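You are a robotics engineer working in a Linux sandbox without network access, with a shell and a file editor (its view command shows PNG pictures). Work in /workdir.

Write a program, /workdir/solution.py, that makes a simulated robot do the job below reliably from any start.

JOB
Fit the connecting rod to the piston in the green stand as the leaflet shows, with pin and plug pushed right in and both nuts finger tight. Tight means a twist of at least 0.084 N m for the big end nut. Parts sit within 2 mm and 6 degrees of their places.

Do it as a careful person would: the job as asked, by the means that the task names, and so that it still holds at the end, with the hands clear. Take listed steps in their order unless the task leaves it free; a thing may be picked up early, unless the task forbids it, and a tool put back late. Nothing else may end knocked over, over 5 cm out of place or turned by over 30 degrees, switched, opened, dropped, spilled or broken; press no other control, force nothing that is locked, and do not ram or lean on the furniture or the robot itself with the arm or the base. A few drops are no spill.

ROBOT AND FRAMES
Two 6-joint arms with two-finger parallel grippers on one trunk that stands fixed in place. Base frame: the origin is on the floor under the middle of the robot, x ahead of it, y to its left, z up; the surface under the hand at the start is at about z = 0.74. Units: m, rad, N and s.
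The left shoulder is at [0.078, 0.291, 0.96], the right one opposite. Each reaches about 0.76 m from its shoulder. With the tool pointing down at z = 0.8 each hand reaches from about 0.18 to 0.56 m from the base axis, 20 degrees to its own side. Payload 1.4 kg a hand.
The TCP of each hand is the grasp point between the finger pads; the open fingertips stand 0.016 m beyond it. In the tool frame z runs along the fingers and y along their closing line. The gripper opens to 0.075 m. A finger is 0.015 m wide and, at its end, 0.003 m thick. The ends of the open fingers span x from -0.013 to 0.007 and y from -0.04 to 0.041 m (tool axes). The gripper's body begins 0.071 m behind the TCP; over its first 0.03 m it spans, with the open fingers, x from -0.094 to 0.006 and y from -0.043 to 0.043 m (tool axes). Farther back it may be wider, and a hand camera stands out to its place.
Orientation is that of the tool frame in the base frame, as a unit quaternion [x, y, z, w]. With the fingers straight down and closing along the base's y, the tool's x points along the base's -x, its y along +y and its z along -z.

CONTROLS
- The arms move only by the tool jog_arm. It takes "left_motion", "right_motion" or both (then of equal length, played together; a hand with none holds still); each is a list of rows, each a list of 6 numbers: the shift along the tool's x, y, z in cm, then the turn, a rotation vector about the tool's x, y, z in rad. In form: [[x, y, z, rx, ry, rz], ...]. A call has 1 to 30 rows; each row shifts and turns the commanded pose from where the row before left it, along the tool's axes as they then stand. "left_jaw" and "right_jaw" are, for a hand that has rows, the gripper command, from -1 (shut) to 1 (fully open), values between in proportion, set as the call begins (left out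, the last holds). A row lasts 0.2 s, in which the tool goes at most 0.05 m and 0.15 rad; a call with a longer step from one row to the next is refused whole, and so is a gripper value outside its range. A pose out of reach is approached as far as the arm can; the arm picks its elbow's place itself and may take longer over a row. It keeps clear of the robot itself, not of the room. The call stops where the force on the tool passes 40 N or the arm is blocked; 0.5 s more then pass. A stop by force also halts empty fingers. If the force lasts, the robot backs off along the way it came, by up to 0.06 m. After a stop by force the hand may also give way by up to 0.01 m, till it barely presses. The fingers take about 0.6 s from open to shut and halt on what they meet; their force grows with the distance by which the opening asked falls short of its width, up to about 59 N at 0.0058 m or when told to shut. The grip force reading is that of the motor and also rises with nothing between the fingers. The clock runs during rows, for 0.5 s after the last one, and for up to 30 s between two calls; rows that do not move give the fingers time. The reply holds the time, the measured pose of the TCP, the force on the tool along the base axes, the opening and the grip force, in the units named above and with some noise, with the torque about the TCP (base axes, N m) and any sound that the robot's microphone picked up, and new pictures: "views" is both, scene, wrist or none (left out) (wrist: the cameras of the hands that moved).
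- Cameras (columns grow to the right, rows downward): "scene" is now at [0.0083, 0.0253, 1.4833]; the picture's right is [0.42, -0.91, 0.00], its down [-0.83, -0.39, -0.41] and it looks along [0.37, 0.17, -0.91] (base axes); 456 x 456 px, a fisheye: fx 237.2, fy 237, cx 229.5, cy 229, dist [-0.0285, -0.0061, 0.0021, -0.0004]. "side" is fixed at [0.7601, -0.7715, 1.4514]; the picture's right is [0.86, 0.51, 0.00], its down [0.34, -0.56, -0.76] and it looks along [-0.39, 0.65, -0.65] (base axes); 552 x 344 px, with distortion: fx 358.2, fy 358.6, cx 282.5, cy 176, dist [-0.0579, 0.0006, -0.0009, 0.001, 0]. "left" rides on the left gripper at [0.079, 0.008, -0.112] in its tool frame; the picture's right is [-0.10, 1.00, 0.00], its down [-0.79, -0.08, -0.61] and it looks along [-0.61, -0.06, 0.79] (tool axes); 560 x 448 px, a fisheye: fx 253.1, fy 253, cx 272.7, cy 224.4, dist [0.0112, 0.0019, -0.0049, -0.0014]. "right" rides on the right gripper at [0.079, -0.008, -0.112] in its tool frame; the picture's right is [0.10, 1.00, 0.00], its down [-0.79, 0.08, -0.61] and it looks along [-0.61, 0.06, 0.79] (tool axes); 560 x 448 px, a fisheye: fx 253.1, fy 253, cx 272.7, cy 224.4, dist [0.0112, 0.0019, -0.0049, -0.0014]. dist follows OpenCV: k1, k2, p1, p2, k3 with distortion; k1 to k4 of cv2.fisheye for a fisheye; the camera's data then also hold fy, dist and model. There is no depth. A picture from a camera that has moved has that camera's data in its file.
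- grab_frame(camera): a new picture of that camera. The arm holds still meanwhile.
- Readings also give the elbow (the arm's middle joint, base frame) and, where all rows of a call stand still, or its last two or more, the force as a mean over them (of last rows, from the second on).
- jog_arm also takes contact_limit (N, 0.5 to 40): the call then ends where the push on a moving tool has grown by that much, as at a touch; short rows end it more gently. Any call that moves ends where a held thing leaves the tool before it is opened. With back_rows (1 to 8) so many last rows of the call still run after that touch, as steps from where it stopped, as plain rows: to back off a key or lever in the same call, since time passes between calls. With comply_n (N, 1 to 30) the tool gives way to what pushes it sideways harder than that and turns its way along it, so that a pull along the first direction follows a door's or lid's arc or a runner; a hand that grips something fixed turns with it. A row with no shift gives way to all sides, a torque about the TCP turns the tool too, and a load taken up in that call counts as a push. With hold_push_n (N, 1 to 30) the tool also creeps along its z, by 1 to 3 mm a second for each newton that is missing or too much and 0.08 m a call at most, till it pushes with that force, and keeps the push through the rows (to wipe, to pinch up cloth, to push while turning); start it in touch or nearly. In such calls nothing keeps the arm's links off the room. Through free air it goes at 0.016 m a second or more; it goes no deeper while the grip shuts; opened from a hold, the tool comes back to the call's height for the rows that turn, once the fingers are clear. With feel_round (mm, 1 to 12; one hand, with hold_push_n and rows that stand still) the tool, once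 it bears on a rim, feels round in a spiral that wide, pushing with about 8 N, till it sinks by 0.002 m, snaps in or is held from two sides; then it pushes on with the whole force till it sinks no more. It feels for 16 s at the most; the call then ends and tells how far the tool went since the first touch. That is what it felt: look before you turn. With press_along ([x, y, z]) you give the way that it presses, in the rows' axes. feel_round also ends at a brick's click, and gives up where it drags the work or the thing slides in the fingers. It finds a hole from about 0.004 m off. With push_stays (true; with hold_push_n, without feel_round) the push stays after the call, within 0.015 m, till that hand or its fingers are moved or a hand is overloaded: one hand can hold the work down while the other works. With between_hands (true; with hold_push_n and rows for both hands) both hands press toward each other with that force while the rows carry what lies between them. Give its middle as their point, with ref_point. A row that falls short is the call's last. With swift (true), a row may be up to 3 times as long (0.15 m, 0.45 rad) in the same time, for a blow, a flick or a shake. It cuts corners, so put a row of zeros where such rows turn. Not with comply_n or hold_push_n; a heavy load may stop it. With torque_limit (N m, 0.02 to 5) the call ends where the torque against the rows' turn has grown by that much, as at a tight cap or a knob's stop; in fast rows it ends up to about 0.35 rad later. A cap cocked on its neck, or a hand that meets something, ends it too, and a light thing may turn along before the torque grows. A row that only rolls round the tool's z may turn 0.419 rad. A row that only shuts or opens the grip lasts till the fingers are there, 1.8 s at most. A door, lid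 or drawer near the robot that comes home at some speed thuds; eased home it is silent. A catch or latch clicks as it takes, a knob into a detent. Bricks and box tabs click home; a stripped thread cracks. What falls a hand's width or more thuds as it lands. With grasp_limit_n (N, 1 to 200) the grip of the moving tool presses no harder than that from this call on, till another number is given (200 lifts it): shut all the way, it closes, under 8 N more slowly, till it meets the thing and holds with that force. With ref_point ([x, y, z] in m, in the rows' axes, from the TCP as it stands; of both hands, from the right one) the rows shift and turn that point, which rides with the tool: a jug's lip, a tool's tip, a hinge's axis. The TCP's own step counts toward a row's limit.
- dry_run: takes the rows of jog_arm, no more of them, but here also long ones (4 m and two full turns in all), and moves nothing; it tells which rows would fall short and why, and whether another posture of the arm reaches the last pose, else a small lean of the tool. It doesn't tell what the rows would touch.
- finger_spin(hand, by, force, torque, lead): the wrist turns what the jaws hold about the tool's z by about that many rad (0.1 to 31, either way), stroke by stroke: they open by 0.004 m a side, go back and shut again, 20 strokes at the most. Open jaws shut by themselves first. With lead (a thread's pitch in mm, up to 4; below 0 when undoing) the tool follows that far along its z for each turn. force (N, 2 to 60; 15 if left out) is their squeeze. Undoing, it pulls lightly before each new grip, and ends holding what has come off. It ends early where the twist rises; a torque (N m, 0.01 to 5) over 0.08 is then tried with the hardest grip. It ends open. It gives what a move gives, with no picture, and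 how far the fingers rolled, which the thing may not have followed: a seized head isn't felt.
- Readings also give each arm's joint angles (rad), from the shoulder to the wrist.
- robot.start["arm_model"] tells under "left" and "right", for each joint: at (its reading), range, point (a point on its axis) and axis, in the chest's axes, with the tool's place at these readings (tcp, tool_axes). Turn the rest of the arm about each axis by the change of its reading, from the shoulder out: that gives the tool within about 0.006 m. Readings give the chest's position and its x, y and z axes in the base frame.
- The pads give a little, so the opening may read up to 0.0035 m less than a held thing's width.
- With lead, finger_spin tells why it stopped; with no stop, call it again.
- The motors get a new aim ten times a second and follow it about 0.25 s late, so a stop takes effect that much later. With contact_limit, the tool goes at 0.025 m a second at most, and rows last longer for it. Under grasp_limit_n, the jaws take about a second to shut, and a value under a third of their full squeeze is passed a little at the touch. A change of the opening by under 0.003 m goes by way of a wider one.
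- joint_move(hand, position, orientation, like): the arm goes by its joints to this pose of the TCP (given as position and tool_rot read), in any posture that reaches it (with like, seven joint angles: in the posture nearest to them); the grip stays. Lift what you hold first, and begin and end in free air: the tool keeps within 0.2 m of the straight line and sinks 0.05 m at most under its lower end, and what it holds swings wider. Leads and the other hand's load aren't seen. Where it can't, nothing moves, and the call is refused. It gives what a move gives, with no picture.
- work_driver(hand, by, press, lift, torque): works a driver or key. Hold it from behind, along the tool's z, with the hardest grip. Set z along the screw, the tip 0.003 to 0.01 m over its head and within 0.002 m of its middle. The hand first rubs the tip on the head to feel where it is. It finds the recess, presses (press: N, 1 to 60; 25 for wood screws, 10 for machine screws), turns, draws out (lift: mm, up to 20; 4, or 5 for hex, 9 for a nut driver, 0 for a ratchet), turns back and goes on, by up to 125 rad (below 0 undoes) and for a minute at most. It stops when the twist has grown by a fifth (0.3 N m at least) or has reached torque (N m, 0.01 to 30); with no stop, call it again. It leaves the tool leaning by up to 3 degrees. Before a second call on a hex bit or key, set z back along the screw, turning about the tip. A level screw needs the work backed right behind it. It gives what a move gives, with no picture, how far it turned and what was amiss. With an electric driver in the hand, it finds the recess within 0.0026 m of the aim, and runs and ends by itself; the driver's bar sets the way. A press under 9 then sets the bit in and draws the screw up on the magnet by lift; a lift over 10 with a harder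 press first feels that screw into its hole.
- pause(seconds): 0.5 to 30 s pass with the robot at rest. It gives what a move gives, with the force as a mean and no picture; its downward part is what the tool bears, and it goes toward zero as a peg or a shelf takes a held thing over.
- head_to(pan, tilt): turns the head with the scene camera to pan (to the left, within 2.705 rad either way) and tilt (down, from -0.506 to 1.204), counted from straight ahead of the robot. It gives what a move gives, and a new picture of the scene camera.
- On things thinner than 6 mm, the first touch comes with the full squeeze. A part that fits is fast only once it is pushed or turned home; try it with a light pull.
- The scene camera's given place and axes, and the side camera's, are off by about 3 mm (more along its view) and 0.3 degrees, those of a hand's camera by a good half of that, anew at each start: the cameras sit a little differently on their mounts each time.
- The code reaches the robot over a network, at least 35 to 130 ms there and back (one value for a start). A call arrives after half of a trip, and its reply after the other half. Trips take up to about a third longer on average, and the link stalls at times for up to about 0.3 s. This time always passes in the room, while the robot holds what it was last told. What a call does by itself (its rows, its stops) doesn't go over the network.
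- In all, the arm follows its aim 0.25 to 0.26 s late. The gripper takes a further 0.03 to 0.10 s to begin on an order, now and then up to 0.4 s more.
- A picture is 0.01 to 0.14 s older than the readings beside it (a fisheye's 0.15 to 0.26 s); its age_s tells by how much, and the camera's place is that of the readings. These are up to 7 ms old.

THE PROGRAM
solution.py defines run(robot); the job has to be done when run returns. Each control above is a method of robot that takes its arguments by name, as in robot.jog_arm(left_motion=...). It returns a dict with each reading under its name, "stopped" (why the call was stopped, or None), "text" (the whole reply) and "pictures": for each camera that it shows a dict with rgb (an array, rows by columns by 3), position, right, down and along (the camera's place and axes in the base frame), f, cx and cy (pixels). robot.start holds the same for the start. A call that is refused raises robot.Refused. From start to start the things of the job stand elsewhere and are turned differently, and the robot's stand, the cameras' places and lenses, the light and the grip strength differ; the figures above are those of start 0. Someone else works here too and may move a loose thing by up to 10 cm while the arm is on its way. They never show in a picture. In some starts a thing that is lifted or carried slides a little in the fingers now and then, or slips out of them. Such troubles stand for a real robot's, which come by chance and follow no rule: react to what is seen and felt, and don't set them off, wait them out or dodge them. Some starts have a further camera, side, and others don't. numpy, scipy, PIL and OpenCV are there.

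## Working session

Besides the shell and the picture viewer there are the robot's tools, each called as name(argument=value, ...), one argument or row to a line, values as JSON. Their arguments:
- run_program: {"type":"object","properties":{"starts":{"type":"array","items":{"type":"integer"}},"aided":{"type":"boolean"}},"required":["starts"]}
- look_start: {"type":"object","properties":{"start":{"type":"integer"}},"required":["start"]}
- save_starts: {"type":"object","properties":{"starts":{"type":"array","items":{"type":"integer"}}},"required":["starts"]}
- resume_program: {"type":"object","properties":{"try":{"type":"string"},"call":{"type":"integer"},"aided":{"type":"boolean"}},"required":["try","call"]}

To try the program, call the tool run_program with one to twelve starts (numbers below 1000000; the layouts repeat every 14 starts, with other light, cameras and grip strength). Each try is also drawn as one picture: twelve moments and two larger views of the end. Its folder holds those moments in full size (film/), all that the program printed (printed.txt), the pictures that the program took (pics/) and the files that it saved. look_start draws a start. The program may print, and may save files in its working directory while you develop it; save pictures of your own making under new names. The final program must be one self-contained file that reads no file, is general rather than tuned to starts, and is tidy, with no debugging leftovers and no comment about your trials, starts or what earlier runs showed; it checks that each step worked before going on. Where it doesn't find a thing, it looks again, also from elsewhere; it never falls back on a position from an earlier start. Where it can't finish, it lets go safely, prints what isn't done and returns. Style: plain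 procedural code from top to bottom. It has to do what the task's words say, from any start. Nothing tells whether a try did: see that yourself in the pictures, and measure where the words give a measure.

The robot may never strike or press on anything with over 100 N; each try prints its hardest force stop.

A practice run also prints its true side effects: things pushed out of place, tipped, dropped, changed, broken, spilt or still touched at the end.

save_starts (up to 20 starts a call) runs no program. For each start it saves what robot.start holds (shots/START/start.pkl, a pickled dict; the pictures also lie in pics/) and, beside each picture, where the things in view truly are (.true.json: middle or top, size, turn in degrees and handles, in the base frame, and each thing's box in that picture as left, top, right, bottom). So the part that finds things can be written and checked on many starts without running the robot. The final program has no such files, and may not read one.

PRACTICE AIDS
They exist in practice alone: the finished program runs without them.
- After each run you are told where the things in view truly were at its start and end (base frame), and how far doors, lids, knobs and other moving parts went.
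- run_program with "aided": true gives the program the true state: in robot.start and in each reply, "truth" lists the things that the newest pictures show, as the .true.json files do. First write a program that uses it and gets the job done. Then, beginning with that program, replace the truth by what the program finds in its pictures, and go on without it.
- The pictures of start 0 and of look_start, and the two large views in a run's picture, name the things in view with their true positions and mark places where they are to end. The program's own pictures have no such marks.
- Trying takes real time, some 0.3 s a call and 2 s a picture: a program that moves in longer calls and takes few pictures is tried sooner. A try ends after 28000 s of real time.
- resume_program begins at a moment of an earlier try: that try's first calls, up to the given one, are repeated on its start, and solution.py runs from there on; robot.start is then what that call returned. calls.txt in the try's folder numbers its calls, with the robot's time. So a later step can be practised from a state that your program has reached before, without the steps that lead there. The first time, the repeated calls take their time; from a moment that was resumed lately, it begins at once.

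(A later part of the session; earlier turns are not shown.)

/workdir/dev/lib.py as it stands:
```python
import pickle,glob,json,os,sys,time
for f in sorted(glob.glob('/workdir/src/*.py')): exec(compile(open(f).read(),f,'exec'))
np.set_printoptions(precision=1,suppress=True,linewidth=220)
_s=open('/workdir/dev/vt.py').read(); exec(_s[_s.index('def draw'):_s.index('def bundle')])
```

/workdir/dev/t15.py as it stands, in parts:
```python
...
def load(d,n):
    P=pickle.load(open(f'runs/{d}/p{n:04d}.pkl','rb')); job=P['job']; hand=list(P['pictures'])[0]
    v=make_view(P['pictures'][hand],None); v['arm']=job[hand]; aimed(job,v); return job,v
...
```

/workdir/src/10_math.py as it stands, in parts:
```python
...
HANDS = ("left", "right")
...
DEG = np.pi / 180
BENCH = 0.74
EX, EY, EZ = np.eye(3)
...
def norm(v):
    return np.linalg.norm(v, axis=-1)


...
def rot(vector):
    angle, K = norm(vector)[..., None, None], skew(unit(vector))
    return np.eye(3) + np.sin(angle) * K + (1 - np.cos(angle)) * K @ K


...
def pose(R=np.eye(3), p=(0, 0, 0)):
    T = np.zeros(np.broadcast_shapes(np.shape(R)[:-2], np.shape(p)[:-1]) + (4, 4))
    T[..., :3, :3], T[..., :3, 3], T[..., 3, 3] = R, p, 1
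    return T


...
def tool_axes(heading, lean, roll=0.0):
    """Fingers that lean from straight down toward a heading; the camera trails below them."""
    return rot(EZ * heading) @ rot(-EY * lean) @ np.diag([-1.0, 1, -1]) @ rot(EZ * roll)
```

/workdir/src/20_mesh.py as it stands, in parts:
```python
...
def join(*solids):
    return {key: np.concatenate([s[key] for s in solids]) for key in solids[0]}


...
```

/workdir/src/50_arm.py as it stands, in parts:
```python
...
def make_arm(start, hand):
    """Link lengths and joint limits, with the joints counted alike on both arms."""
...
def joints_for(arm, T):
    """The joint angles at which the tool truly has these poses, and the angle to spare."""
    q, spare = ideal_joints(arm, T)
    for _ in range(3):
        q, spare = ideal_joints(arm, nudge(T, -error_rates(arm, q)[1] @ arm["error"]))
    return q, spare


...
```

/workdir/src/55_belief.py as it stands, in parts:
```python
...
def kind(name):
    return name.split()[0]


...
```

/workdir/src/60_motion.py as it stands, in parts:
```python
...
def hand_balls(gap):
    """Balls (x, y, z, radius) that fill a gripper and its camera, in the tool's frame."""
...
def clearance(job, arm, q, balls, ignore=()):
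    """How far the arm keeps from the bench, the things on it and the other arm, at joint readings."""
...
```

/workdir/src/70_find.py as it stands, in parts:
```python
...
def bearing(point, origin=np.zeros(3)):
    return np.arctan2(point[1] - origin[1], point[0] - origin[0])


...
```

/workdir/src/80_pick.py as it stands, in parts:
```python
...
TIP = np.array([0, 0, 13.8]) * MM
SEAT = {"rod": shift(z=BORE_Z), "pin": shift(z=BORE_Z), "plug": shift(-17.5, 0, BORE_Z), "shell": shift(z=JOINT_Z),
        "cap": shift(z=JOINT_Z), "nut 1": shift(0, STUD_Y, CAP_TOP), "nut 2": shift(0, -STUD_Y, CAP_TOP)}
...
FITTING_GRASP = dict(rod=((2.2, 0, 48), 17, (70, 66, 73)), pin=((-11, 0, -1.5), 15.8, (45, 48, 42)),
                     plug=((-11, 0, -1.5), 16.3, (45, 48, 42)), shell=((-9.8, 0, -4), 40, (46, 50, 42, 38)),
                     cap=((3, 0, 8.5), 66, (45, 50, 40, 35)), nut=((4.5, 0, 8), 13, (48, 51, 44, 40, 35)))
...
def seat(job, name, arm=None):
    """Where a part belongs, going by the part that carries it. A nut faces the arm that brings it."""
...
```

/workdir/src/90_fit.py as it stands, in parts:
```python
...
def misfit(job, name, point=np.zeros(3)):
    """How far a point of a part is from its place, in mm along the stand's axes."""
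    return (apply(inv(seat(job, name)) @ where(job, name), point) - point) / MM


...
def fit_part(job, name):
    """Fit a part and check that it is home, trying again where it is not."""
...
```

```bash
cd /workdir; cat > dev/mock.py <<'E'
# kinematic mock: no pictures, perfect arm
exec(open('/workdir/dev/lib.py').read())
import copy,traceback
V=dict(n=0,rows=0,verbose=False,notes=[])
def log(*a):
    if V['verbose']: print(*a)
    if a[0] in('plan','strokes'): V['notes'].append(' '.join(str(x) for x in a[1:3])+('*' if a[0]=='plan' and a[3] is not None else ''))
checkpoint=truth=lag=lambda *a:None
def command_for(arm,q,way,torque=0.): return q
def anchor(job,arm,T): pass
SAG=SAG*0
def send(job,arm,commands,gap=None,wait=0,rest=0,**o):
    arm['q']=np.array(commands)[-1].copy(); V['n']+=1; V['rows']+=len(commands)+wait+rest+2.5
    if gap is not None: arm['gap']=gap or V.get('width',12)
    return True
def look(job,arm): return dict(arm=arm)
def sight(job,view,name,least=.5):
    if name in SEAT and 'rod' in job['at'] and norm(misfit(job,name))<10 and V.get('turned'): job['at'][name]=seat(job,name)
    return True
def sight_held(*a): return True
def locate(job,name): V['width']=FITTING_GRASP[kind(name)][1]-1
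def copper_in_mouth(*a): return True
_grasp=grasp
def grasp(job,name,arm,S,G,width): V['width']=width-1; return _grasp(job,name,arm,S,G,width)
_stroke=stroke
def stroke(*a): _stroke(*a); V['turned']=True; return True
def layouts():
    J=pickle.load(open('/workdir/dev/layouts.pkl','rb'))
    for job in J.values():
        job.setdefault('fallen',[]); job.setdefault('racked',['pin','plug'])
        for h in HANDS: job[h].setdefault('friction',np.zeros((2,6)))
    return J
if sys.argv[0].endswith('mock.py'):
    J=layouts()
    for s in map(int,sys.argv[1:]):
        job=J[s]; t0=time.time(); V.update(n=0,rows=0,notes=[])
        for name in SEAT:
            try: fit_part(job,name)
            except Unfinished as e:
                V['notes'].append('FAIL %s'%e); job['fitted'].append(name); job['at'][name]=seat(job,name)
                for h in HANDS: job[h]['holds']=None
            except Exception: traceback.print_exc(); break
        print(s,'%.0fs'%(time.time()-t0),V['n'],V['rows']*.2,V['notes'])
E
python3 dev/mock.py 0 2 4 & python3 dev/mock.py 7 10 5; wait
```

```text
0 0s 0 0.0 []
2 0s 0 0.0 []
4 0s 0 0.0 []
7 0s 0 0.0 []
10 0s 0 0.0 []
5 0s 0 0.0 []Traceback (most recent call last):
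  File "/workdir/dev/mock.py", line 38, in <module>
    try: fit_part(job,name)
         ~~~~~~~~^^^^^^^^^^
  File "/workdir/src/90_fit.py", line 272, in fit_part
    arm = place(job, name)
  File "/workdir/src/90_fit.py", line 250, in place
    arm = holder(job, name) or pick(job, name)
                               ~~~~^^^^^^^^^^^
  File "/workdir/src/80_pick.py", line 170, in pick
    fitting = fitting_grasps(job, name)
  File "/workdir/src/80_pick.py", line 49, in fitting_grasps
    if can_fit(job, arm, name, grasp_pose(tip, 0, lean)) for S in likenesses(name)]
       ~~~~~~~^^^^^^^^^^^^^^^^^^^^^^^^^^^^^^^^^^^^^^^^^^
  File "/workdir/src/80_pick.py", line 39, in can_fit
    q, spare = joints_for(arm, np.array([T @ STANDOFF[kind(name)] @ G, T @ G]))
               ~~~~~~~~~~^^^^^^^^^^^^^^^^^^^^^^^^^^^^^^^^^^^^^^^^^^^^^^^^^^^^^^
  File "/workdir/src/50_arm.py", line 107, in joints_for
    q, spare = ideal_joints(arm, nudge(T, -error_rates(arm, q)[1] @ arm["error"]))
                                           ~~~~~~~~~~~^^^^^^^^
  File "/workdir/src/50_arm.py", line 92, in error_rates
    factors = [np.ones(6), np.ones(6), q - [0, 0.8, 1.2, 0.5, 0, 0], arm["slack"]]
                                                                     ~~~^^^^^^^^^
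KeyError: 'slack'
Traceback (most recent call last):
Traceback (most recent call last):
  File "/workdir/dev/mock.py", line 38, in <module>
    try: fit_part(job,name)
         ~~~~~~~~^^^^^^^^^^
  File "/workdir/src/90_fit.py", line 272, in fit_part
    arm = place(job, name)
  File "/workdir/src/90_fit.py", line 250, in place
    arm = holder(job, name) or pick(job, name)
                               ~~~~^^^^^^^^^^^
  File "/workdir/src/80_pick.py", line 170, in pick
    fitting = fitting_grasps(job, name)
  File "/workdir/src/80_pick.py", line 49, in fitting_grasps
    if can_fit(job, arm, name, grasp_pose(tip, 0, lean)) for S in likenesses(name)]
       ~~~~~~~^^^^^^^^^^^^^^^^^^^^^^^^^^^^^^^^^^^^^^^^^^
  File "/workdir/src/80_pick.py", line 39, in can_fit
    q, spare = joints_for(arm, np.array([T @ STANDOFF[kind(name)] @ G, T @ G]))
               ~~~~~~~~~~^^^^^^^^^^^^^^^^^^^^^^^^^^^^^^^^^^^^^^^^^^^^^^^^^^^^^^
  File "/workdir/src/50_arm.py", line 107, in joints_for
    q, spare = ideal_joints(arm, nudge(T, -error_rates(arm, q)[1] @ arm["error"]))
                                           ~~~~~~~~~~~^^^^^^^^
  File "/workdir/src/50_arm.py", line 92, in error_rates
    factors = [np.ones(6), np.ones(6), q - [0, 0.8, 1.2, 0.5, 0, 0], arm["slack"]]
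                                                                     ~~~^^^^^^^^^
KeyError: 'slack'
  File "/workdir/dev/mock.py", line 38, in <module>
    try: fit_part(job,name)
         ~~~~~~~~^^^^^^^^^^
  File "/workdir/src/90_fit.py", line 272, in fit_part
    arm = place(job, name)
  File "/workdir/src/90_fit.py", line 250, in place
    arm = holder(job, name) or pick(job, name)
                               ~~~~^^^^^^^^^^^
  File "/workdir/src/80_pick.py", line 170, in pick
    fitting = fitting_grasps(job, name)
  File "/workdir/src/80_pick.py", line 49, in fitting_grasps
    if can_fit(job, arm, name, grasp_pose(tip, 0, lean)) for S in likenesses(name)]
       ~~~~~~~^^^^^^^^^^^^^^^^^^^^^^^^^^^^^^^^^^^^^^^^^^
  File "/workdir/src/80_pick.py", line 39, in can_fit
    q, spare = joints_for(arm, np.array([T @ STANDOFF[kind(name)] @ G, T @ G]))
               ~~~~~~~~~~^^^^^^^^^^^^^^^^^^^^^^^^^^^^^^^^^^^^^^^^^^^^^^^^^^^^^^
  File "/workdir/src/50_arm.py", line 107, in joints_for
    q, spare = ideal_joints(arm, nudge(T, -error_rates(arm, q)[1] @ arm["error"]))
                                           ~~~~~~~~~~~^^^^^^^^
  File "/workdir/src/50_arm.py", line 92, in error_rates
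    factors = [np.ones(6), np.ones(6), q - [0, 0.8, 1.2, 0.5, 0, 0], arm["slack"]]
                                                                     ~~~^^^^^^^^^
KeyError: 'slack'
Traceback (most recent call last):
Traceback (most recent call last):
  File "/workdir/dev/mock.py", line 38, in <module>
    try: fit_part(job,name)
         ~~~~~~~~^^^^^^^^^^
  File "/workdir/src/90_fit.py", line 272, in fit_part
    arm = place(job, name)
  File "/workdir/src/90_fit.py", line 250, in place
    arm = holder(job, name) or pick(job, name)
                               ~~~~^^^^^^^^^^^
  File "/workdir/src/80_pick.py", line 170, in pick
    fitting = fitting_grasps(job, name)
  File "/workdir/src/80_pick.py", line 49, in fitting_grasps
    if can_fit(job, arm, name, grasp_pose(tip, 0, lean)) for S in likenesses(name)]
       ~~~~~~~^^^^^^^^^^^^^^^^^^^^^^^^^^^^^^^^^^^^^^^^^^
  File "/workdir/src/80_pick.py", line 39, in can_fit
    q, spare = joints_for(arm, np.array([T @ STANDOFF[kind(name)] @ G, T @ G]))
               ~~~~~~~~~~^^^^^^^^^^^^^^^^^^^^^^^^^^^^^^^^^^^^^^^^^^^^^^^^^^^^^^
  File "/workdir/src/50_arm.py", line 107, in joints_for
    q, spare = ideal_joints(arm, nudge(T, -error_rates(arm, q)[1] @ arm["error"]))
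                                           ~~~~~~~~~~~^^^^^^^^
  File "/workdir/src/50_arm.py", line 92, in error_rates
    factors = [np.ones(6), np.ones(6), q - [0, 0.8, 1.2, 0.5, 0, 0], arm["slack"]]
                                                                     ~~~^^^^^^^^^
KeyError: 'slack'
  File "/workdir/dev/mock.py", line 38, in <module>
    try: fit_part(job,name)
         ~~~~~~~~^^^^^^^^^^
  File "/workdir/src/90_fit.py", line 272, in fit_part
    arm = place(job, name)
  File "/workdir/src/90_fit.py", line 250, in place
    arm = holder(job, name) or pick(job, name)
                               ~~~~^^^^^^^^^^^
  File "/workdir/src/80_pick.py", line 170, in pick
    fitting = fitting_grasps(job, name)
  File "/workdir/src/80_pick.py", line 49, in fitting_grasps
    if can_fit(job, arm, name, grasp_pose(tip, 0, lean)) for S in likenesses(name)]
       ~~~~~~~^^^^^^^^^^^^^^^^^^^^^^^^^^^^^^^^^^^^^^^^^^
  File "/workdir/src/80_pick.py", line 39, in can_fit
    q, spare = joints_for(arm, np.array([T @ STANDOFF[kind(name)] @ G, T @ G]))
               ~~~~~~~~~~^^^^^^^^^^^^^^^^^^^^^^^^^^^^^^^^^^^^^^^^^^^^^^^^^^^^^^
  File "/workdir/src/50_arm.py", line 107, in joints_for
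    q, spare = ideal_joints(arm, nudge(T, -error_rates(arm, q)[1] @ arm["error"]))
                                           ~~~~~~~~~~~^^^^^^^^
  File "/workdir/src/50_arm.py", line 92, in error_rates
    factors = [np.ones(6), np.ones(6), q - [0, 0.8, 1.2, 0.5, 0, 0], arm["slack"]]
                                                                     ~~~^^^^^^^^^
KeyError: 'slack'
Traceback (most recent call last):
  File "/workdir/dev/mock.py", line 38, in <module>
    try: fit_part(job,name)
         ~~~~~~~~^^^^^^^^^^
  File "/workdir/src/90_fit.py", line 272, in fit_part
    arm = place(job, name)
  File "/workdir/src/90_fit.py", line 250, in place
    arm = holder(job, name) or pick(job, name)
                               ~~~~^^^^^^^^^^^
  File "/workdir/src/80_pick.py", line 170, in pick
    fitting = fitting_grasps(job, name)
  File "/workdir/src/80_pick.py", line 49, in fitting_grasps
    if can_fit(job, arm, name, grasp_pose(tip, 0, lean)) for S in likenesses(name)]
       ~~~~~~~^^^^^^^^^^^^^^^^^^^^^^^^^^^^^^^^^^^^^^^^^^
  File "/workdir/src/80_pick.py", line 39, in can_fit
    q, spare = joints_for(arm, np.array([T @ STANDOFF[kind(name)] @ G, T @ G]))
               ~~~~~~~~~~^^^^^^^^^^^^^^^^^^^^^^^^^^^^^^^^^^^^^^^^^^^^^^^^^^^^^^
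  File "/workdir/src/50_arm.py", line 107, in joints_for
    q, spare = ideal_joints(arm, nudge(T, -error_rates(arm, q)[1] @ arm["error"]))
                                           ~~~~~~~~~~~^^^^^^^^
  File "/workdir/src/50_arm.py", line 92, in error_rates
    factors = [np.ones(6), np.ones(6), q - [0, 0.8, 1.2, 0.5, 0, 0], arm["slack"]]
                                                                     ~~~^^^^^^^^^
KeyError: 'slack'
```

```bash
cd /workdir; sed -i "s/job\[h\].setdefault('friction',np.zeros((2,6)))/job[h].update(friction=np.zeros((2,6)),slack=np.zeros(6),error=ERROR_MEAN.copy()); job['cov']=np.eye(2*len(ERROR_MEAN)+60)*1e-6/; s/traceback.print_exc(); break/traceback.print_exc(limit=-2); sys.exit()/" dev/mock.py; python3 dev/mock.py 0 2 4 & python3 dev/mock.py 7 10 5; wait
```

```text
Traceback (most recent call last):
  File "/workdir/src/80_pick.py", line 127, in grasp
    travel(job, use(job, arm), shift(z=25) @ job["at"][name] @ G, gap=opening(width), exact=True)
    ~~~~~~^^^^^^^^^^^^^^^^^^^^^^^^^^^^^^^^^^^^^^^^^^^^^^^^^^^^^^^^^^^^^^^^^^^^^^^^^^^^^^^^^^^^^^^
  File "/workdir/src/60_motion.py", line 166, in travel
    return anchor(job, arm, arm["command"]) if exact else None
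                            ~~~^^^^^^^^^^^
KeyError: 'command'
Traceback (most recent call last):
  File "/workdir/src/80_pick.py", line 127, in grasp
    travel(job, use(job, arm), shift(z=25) @ job["at"][name] @ G, gap=opening(width), exact=True)
    ~~~~~~^^^^^^^^^^^^^^^^^^^^^^^^^^^^^^^^^^^^^^^^^^^^^^^^^^^^^^^^^^^^^^^^^^^^^^^^^^^^^^^^^^^^^^^
  File "/workdir/src/60_motion.py", line 166, in travel
    return anchor(job, arm, arm["command"]) if exact else None
                            ~~~^^^^^^^^^^^
KeyError: 'command'
```

```bash
cd /workdir; sed -i "s/job\[h\].update(friction/job[h].update(command=None,friction/" dev/mock.py; python3 dev/mock.py 0 2 4 & python3 dev/mock.py 7 10 5; wait
```

```text
0 9s 180 391.20000000000005 ['rod left*', 'rod left*', 'rod left', 'pin left', 'plug right*', 'plug right', 'shell right', 'cap left*', 'cap left', 'nut 1 right*', 'nut 1 right', '120 56', 'FAIL the left arm does not reach', 'nut 2 right', '120 56', 'FAIL the right arm does not reach']
2 8s 140 309.0 ['rod left*', 'rod left', 'FAIL no free way for the left arm', 'pin left', 'plug left', 'shell left', 'cap left', 'nut 1 left', '120 50', 'nut 2 left', '120 50']
4 9s 153 343.3 ['rod left', 'FAIL no free way for the left arm', 'pin left', 'plug left', 'shell left*', 'shell left', 'cap left*', 'cap left', 'nut 1 left', '120 50', 'nut 2 left', '120 50']
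7 131s 132 282.6 ['rod left*', 'rod left', 'FAIL no free way for the left arm', 'pin left', 'plug left', 'shell left', 'cap left', 'nut 1 right*', 'nut 1 right*', 'FAIL no hand can take the nut 1 where it lies', 'nut 2 left', '120 62', 'FAIL the left arm does not reach']
10 14s 144 308.8 ['rod right', 'FAIL no free way for the right arm', 'pin right', 'plug right', 'shell right', 'cap left*', 'cap left*', 'cap left*', 'FAIL no hand can bring the cap to its place', 'nut 1 right', '60 50', 'nut 2 right', '60 50']
5 12s 214 484.8 ['rod left*', 'rod left*', 'rod left', 'pin left', 'plug left', 'shell right*', 'shell right', 'cap left*', 'cap left', 'nut 1 right*', 'nut 1 right', '120 62', 'nut 2 right*', 'nut 2 right', '120 62']
```

```bash
cd /workdir; cat > dev/t17.py <<'E'
exec(open('/workdir/dev/lib.py').read())
for s in range(20):
    D={}
    for f in glob.glob(f'shots/{s}/pics/*.true.json'):
        J=json.load(open(f)); J=J if isinstance(J,list) else J.get('things',J)
        for t in J:
            if 'centre' in t: D[t['name'],tuple(t['centre'])]=t
    out=[]
    for (n,c),t in sorted(D.items()):
        w={'connecting rod':'rod','bearing shell':'shell','rod cap':'cap','big end nut':'nut','pin block':'block','engine piston':'P'}.get(n)
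        if w: out.append('%s(%d,%d,%d|%d)'%(w,c[0]*1e3,c[1]*1e3,t['yaw'],1e3*min(np.hypot(c[0]-.06,c[1]-y) for y in(.3,-.3))))
    print(s,*out)
E
python3 dev/t17.py
```

```text
0 shell(437,-25,27|466) nut(617,-313,2|557) nut(645,-196,20|594) rod(432,104,-76|420) P(570,0,-90|591) block(462,-167,-76|423) cap(402,307,-13|342)
1 shell(626,74,19|609) nut(504,-106,-47|484) nut(684,-16,102|685) rod(581,200,-121|530) P(570,0,-90|591) block(435,-179,-91|394) cap(429,-30,163|457)
2 shell(309,20,-62|374) nut(551,-10,-55|570) nut(621,-73,149|605) rod(411,254,-76|354) P(570,100,-90|547) block(386,-47,-65|412) cap(493,140,133|461)
3 shell(489,-236,116|433) nut(506,-475,134|479) nut(576,-457,-133|539) rod(700,-204,-167|647) block(381,-409,-151|339) cap(523,-75,-8|514)
4 shell(482,218,19|429) nut(683,78,-76|661) nut(719,219,84|663) rod(368,232,-36|315) P(545,262,-45|486) block(464,59,-33|470) cap(573,408,-13|524)
5 shell(423,-322,-19|363) nut(493,-285,-155|433) rod(530,142,-72|495) P(570,0,-90|591) block(439,-134,-87|413) cap(590,316,-42|530)
6 shell(515,-250,51|457) nut(580,-169,-106|536) nut(629,-317,149|569) rod(565,215,-83|512) cap(469,36,44|486)
7 shell(523,87,61|509) nut(608,25,167|613) nut(669,-94,72|642) rod(487,260,-97|428) P(620,150,-90|579) block(482,-61,-60|484) cap(437,156,-84|403)
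8 shell(503,-12,-164|528) nut(546,-205,-139|495) nut(568,-135,93|534) rod(507,190,-105|460) P(570,0,-90|591) block(417,-175,-128|378) cap(404,-6,-28|452)
9 shell(484,-6,-88|515) nut(521,-161,-56|481) nut(523,-89,-86|508) rod(668,229,-100|612) P(570,100,-90|547) block(361,-58,-74|386) cap(454,188,-21|409)
10 shell(539,-110,-47|515) nut(556,-237,-108|499) nut(620,-187,132|571) rod(459,91,-107|450) P(620,-50,-90|613) block(417,-163,-79|382) cap(540,319,-155|480)
11 shell(550,-166,14|507) nut(517,-160,56|477) nut(638,-143,31|598) rod(543,168,-82|500) cap(689,225,160|633)
12 shell(415,-68,-116|424) nut(560,-156,80|520) nut(598,-167,117|554) rod(551,184,-114|504) P(570,0,-90|591) block(519,-265,-107|460) cap(404,123,48|386)
13 shell(625,-162,-13|581) nut(516,-149,-162|480) nut(523,-211,-138|471) rod(623,210,-65|570) P(570,0,-90|591) block(418,-141,-122|391) cap(400,241,17|345)
14 shell(437,-25,27|466) nut(617,-313,2|557) nut(645,-196,20|594) rod(432,104,-76|420) P(570,0,-90|591) block(462,-167,-76|423) cap(402,307,-13|342)
15 shell(626,74,19|609) nut(504,-106,-47|484) nut(684,-16,102|685) rod(581,200,-121|530) P(570,0,-90|591) block(435,-179,-91|394) cap(429,-30,163|457)
16 shell(309,20,-62|374) nut(551,-10,-55|570) nut(621,-73,149|605) rod(411,254,-76|354) P(570,100,-90|547) block(386,-47,-65|412) cap(493,140,133|461)
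17 shell(489,-236,116|433) nut(506,-475,134|479) nut(576,-457,-133|539) rod(700,-204,-167|647) block(381,-409,-151|339) cap(523,-75,-8|514)
18 shell(482,218,20|429) nut(683,78,-76|661) nut(719,220,84|663) rod(368,232,-36|315) P(544,262,-45|485) block(464,59,-33|470) cap(572,408,-13|523)
19 shell(423,-322,-19|363) nut(493,-285,-155|433) nut(644,-79,-97|624) rod(530,142,-72|495) block(439,-134,-87|413) cap(590,316,-42|530)
```

```bash
cd /workdir; cat > dev/t18.py <<'E'
exec(open('/workdir/dev/mock.py').read())
J=layouts(); st=pickle.load(open('shots/1/start.pkl','rb')); m=st['arm_model']['right']; print(np.array(m['range']).T*57.3, np.array(m['at'])*57.3, make_arm(st,'right')['q']*57.3, J[1]['right']['links'])
rng=np.random.default_rng(0)
for s,p in ((1,(.684,-.016)),(4,(.683,.078)),(4,(.719,.219)),(5,(.644,-.079))):
  job=J[s]; name=min(('nut 1','nut 2'),key=lambda n:norm(job['at'][n][:2,3]-p))
  for h in HANDS:
    arm=job[h]; n=40000
    hd=bearing(p,arm['base'])+rng.uniform(-1.2,1.2,n); lean=rng.uniform(30,85,n)*DEG; tilt=rng.uniform(-70,70,n)*DEG
    R=rot(EZ*hd[:,None])@rot(EX*tilt[:,None])@tool_axes(0*hd[:,None],lean[:,None])
    tip=np.c_[np.tile(p,(n,1)),BENCH+.003+.0063*np.sin(lean)*np.cos(tilt)+.012*np.abs(np.sin(tilt))]
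    T=pose(R,tip-R@TIP); q,sp=joints_for(arm,T); ok=np.flatnonzero(sp>.04)[:5000]
    if not len(ok): continue
    c=clearance(job,arm,q[ok],hand_balls(21)[:20],[name]); c2=clearance(job,arm,q[ok],hand_balls(21),[name,'bench']); c=np.minimum(c,c2)
    for lim in (2,10,20,30,45,70):
        k=np.flatnonzero(np.abs(tilt[ok])<lim*DEG)
        if len(k):
            i=k[c[k].argmax()]; j=ok[i]
            print(s,p,h,'tilt<',lim,'room %.0f'%(c[i]*1e3),'head %.0f lean %.0f tilt %.0f'%((hd[j]-bearing(p,arm['base']))/DEG,lean[j]/DEG,tilt[j]/DEG),q[j]/DEG)
E
python3 dev/t18.py
```

```text
[[-148.  -88.    0.    2.  -88.    2. -118.]
 [ 173.  118.    0.  175.   88.  178.  118.]] [26.7  7.8  0.  96.  76.3 89.5 26.2] [26.7  7.8 82.3 90.  -0.5 26.1] [np.float64(0.020035218990567587), np.float64(0.26404122784141126), np.float64(0.2522295383177791), np.float64(0.07403305988532088)]
1 (0.684, -0.016) left tilt< 2 room -10 head -23 lean 55 tilt -0 [-22.3  85.7  14.6  28.2  22.   16.4]
1 (0.684, -0.016) left tilt< 10 room -6 head -20 lean 56 tilt -4 [-21.8  84.8  17.1  25.6  22.5  11. ]
1 (0.684, -0.016) left tilt< 20 room -6 head -20 lean 56 tilt -4 [-21.8  84.8  17.1  25.6  22.5  11. ]
1 (0.684, -0.016) left tilt< 30 room -5 head -59 lean 54 tilt 29 [-20.3  84.   20.1  27.1  38.1  63.3]
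1 (0.684, -0.016) left tilt< 45 room -5 head 10 lean 47 tilt -42 [-18.5  85.8  19.9  18.4  25.9 -34.9]
1 (0.684, -0.016) left tilt< 70 room -4 head 10 lean 46 tilt -45 [-17.8  88.6  15.2  20.4  28.7 -36.8]
1 (0.684, -0.016) right tilt< 2 room -1 head 21 lean 49 tilt -0 [ 20.7  83.8  15.3  34.2 -18.3 -16.5]
1 (0.684, -0.016) right tilt< 10 room 5 head 33 lean 51 tilt -8 [ 20.2  81.6  20.2  31.3 -23.4 -30.8]
1 (0.684, -0.016) right tilt< 20 room 5 head 33 lean 51 tilt -8 [ 20.2  81.6  20.2  31.3 -23.4 -30.8]
1 (0.684, -0.016) right tilt< 30 room 5 head 3 lean 51 tilt 29 [ 16.8  82.7  22.1  23.5 -26.7  16.2]
1 (0.684, -0.016) right tilt< 45 room 5 head 3 lean 51 tilt 29 [ 16.8  82.7  22.1  23.5 -26.7  16.2]
1 (0.684, -0.016) right tilt< 70 room 5 head 3 lean 51 tilt 29 [ 16.8  82.7  22.1  23.5 -26.7  16.2]
4 (0.683, 0.078) left tilt< 2 room 28 head 17 lean 42 tilt -0 [-22.   79.2  20.7  39.3 -12.3 -14.4]
4 (0.683, 0.078) left tilt< 10 room 36 head 12 lean 40 tilt -10 [-18.5  79.   20.3  40.2   0.8 -14.2]
4 (0.683, 0.078) left tilt< 20 room 46 head 22 lean 35 tilt -19 [-17.   81.2  15.6  44.1   3.6 -26.1]
4 (0.683, 0.078) left tilt< 30 room 55 head 68 lean 31 tilt -26 [-21.7  78.   21.9  45.7 -20.4 -71.1]
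4 (0.683, 0.078) left tilt< 45 room 55 head 68 lean 31 tilt -26 [-21.7  78.   21.9  45.7 -20.4 -71.1]
4 (0.683, 0.078) left tilt< 70 room 55 head 68 lean 31 tilt -26 [-21.7  78.   21.9  45.7 -20.4 -71.1]
4 (0.683, 0.078) right tilt< 2 room -20 head -4 lean 60 tilt -1 [32.3 88.4 14.  17.4  4.7  1.9]
4 (0.683, 0.078) right tilt< 10 room -18 head 12 lean 60 tilt -10 [ 30.5  86.8  17.4  15.3  -6.6 -15. ]
4 (0.683, 0.078) right tilt< 20 room -9 head 25 lean 58 tilt -20 [ 29.9  87.3  15.7  18.  -12.3 -30.2]
4 (0.683, 0.078) right tilt< 30 room 3 head 25 lean 53 tilt -28 [ 32.2  87.5  14.5  19.9  -4.5 -36.3]
4 (0.683, 0.078) right tilt< 45 room 29 head -55 lean 40 tilt 42 [31.5 87.2 14.5 24.2 13.3 64.1]
4 (0.683, 0.078) right tilt< 70 room 31 head -63 lean 32 tilt 46 [30.6 86.4 16.8 23.4 10.3 70.9]
4 (0.719, 0.219) left tilt< 2 room 11 head -35 lean 49 tilt 1 [-1.1 81.2 19.1 38.3 29.2 29.7]
4 (0.719, 0.219) left tilt< 10 room 18 head 32 lean 46 tilt -3 [-11.7  80.6  19.2  39.5 -24.  -28.8]
4 (0.719, 0.219) left tilt< 20 room 25 head 48 lean 44 tilt -13 [-11.6  81.7  15.9  44.5 -27.2 -48.4]
4 (0.719, 0.219) left tilt< 30 room 25 head 48 lean 44 tilt -13 [-11.6  81.7  15.9  44.5 -27.2 -48.4]
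4 (0.719, 0.219) left tilt< 45 room 25 head 48 lean 44 tilt -13 [-11.6  81.7  15.9  44.5 -27.2 -48.4]
4 (0.719, 0.219) left tilt< 70 room 25 head 48 lean 44 tilt -13 [-11.6  81.7  15.9  44.5 -27.2 -48.4]
5 (0.644, -0.079) left tilt< 2 room -17 head 32 lean 59 tilt -1 [-39.7  84.8  19.1  23.2 -32.3 -23.4]
5 (0.644, -0.079) left tilt< 10 room -17 head 32 lean 59 tilt -1 [-39.7  84.8  19.1  23.2 -32.3 -23.4]
5 (0.644, -0.079) left tilt< 20 room -11 head -1 lean 51 tilt 20 [-37.7  82.   22.   23.8 -15.5  13.4]
5 (0.644, -0.079) left tilt< 30 room -8 head -14 lean 46 tilt 30 [-38.   81.7  22.6  24.  -13.1  28. ]
5 (0.644, -0.079) left tilt< 45 room -3 head 2 lean 54 tilt 43 [-42.8  87.8  18.9  14.5 -34.   30.4]
5 (0.644, -0.079) left tilt< 70 room 3 head -27 lean 30 tilt 64 [-44.6  93.2  14.4  11.1 -38.1  57.5]
5 (0.644, -0.079) right tilt< 2 room 17 head 38 lean 40 tilt -0 [ 15.6  75.6  25.7  47.3 -25.9 -35.7]
5 (0.644, -0.079) right tilt< 10 room 18 head 38 lean 45 tilt 2 [ 14.2  72.9  33.2  39.7 -30.7 -33.4]
5 (0.644, -0.079) right tilt< 20 room 18 head 34 lean 46 tilt 14 [ 12.   80.8  17.7  49.7 -37.8 -26. ]
5 (0.644, -0.079) right tilt< 30 room 19 head -16 lean 30 tilt 30 [ 13.5  71.   37.5  34.5 -20.   23.8]
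5 (0.644, -0.079) right tilt< 45 room 21 head -38 lean 31 tilt 44 [ 13.5  62.2  65.7   1.7 -14.7  50.6]
5 (0.644, -0.079) right tilt< 70 room 21 head -23 lean 33 tilt 46 [ 10.6  66.5  57.6   6.9 -28.   40.3]
```

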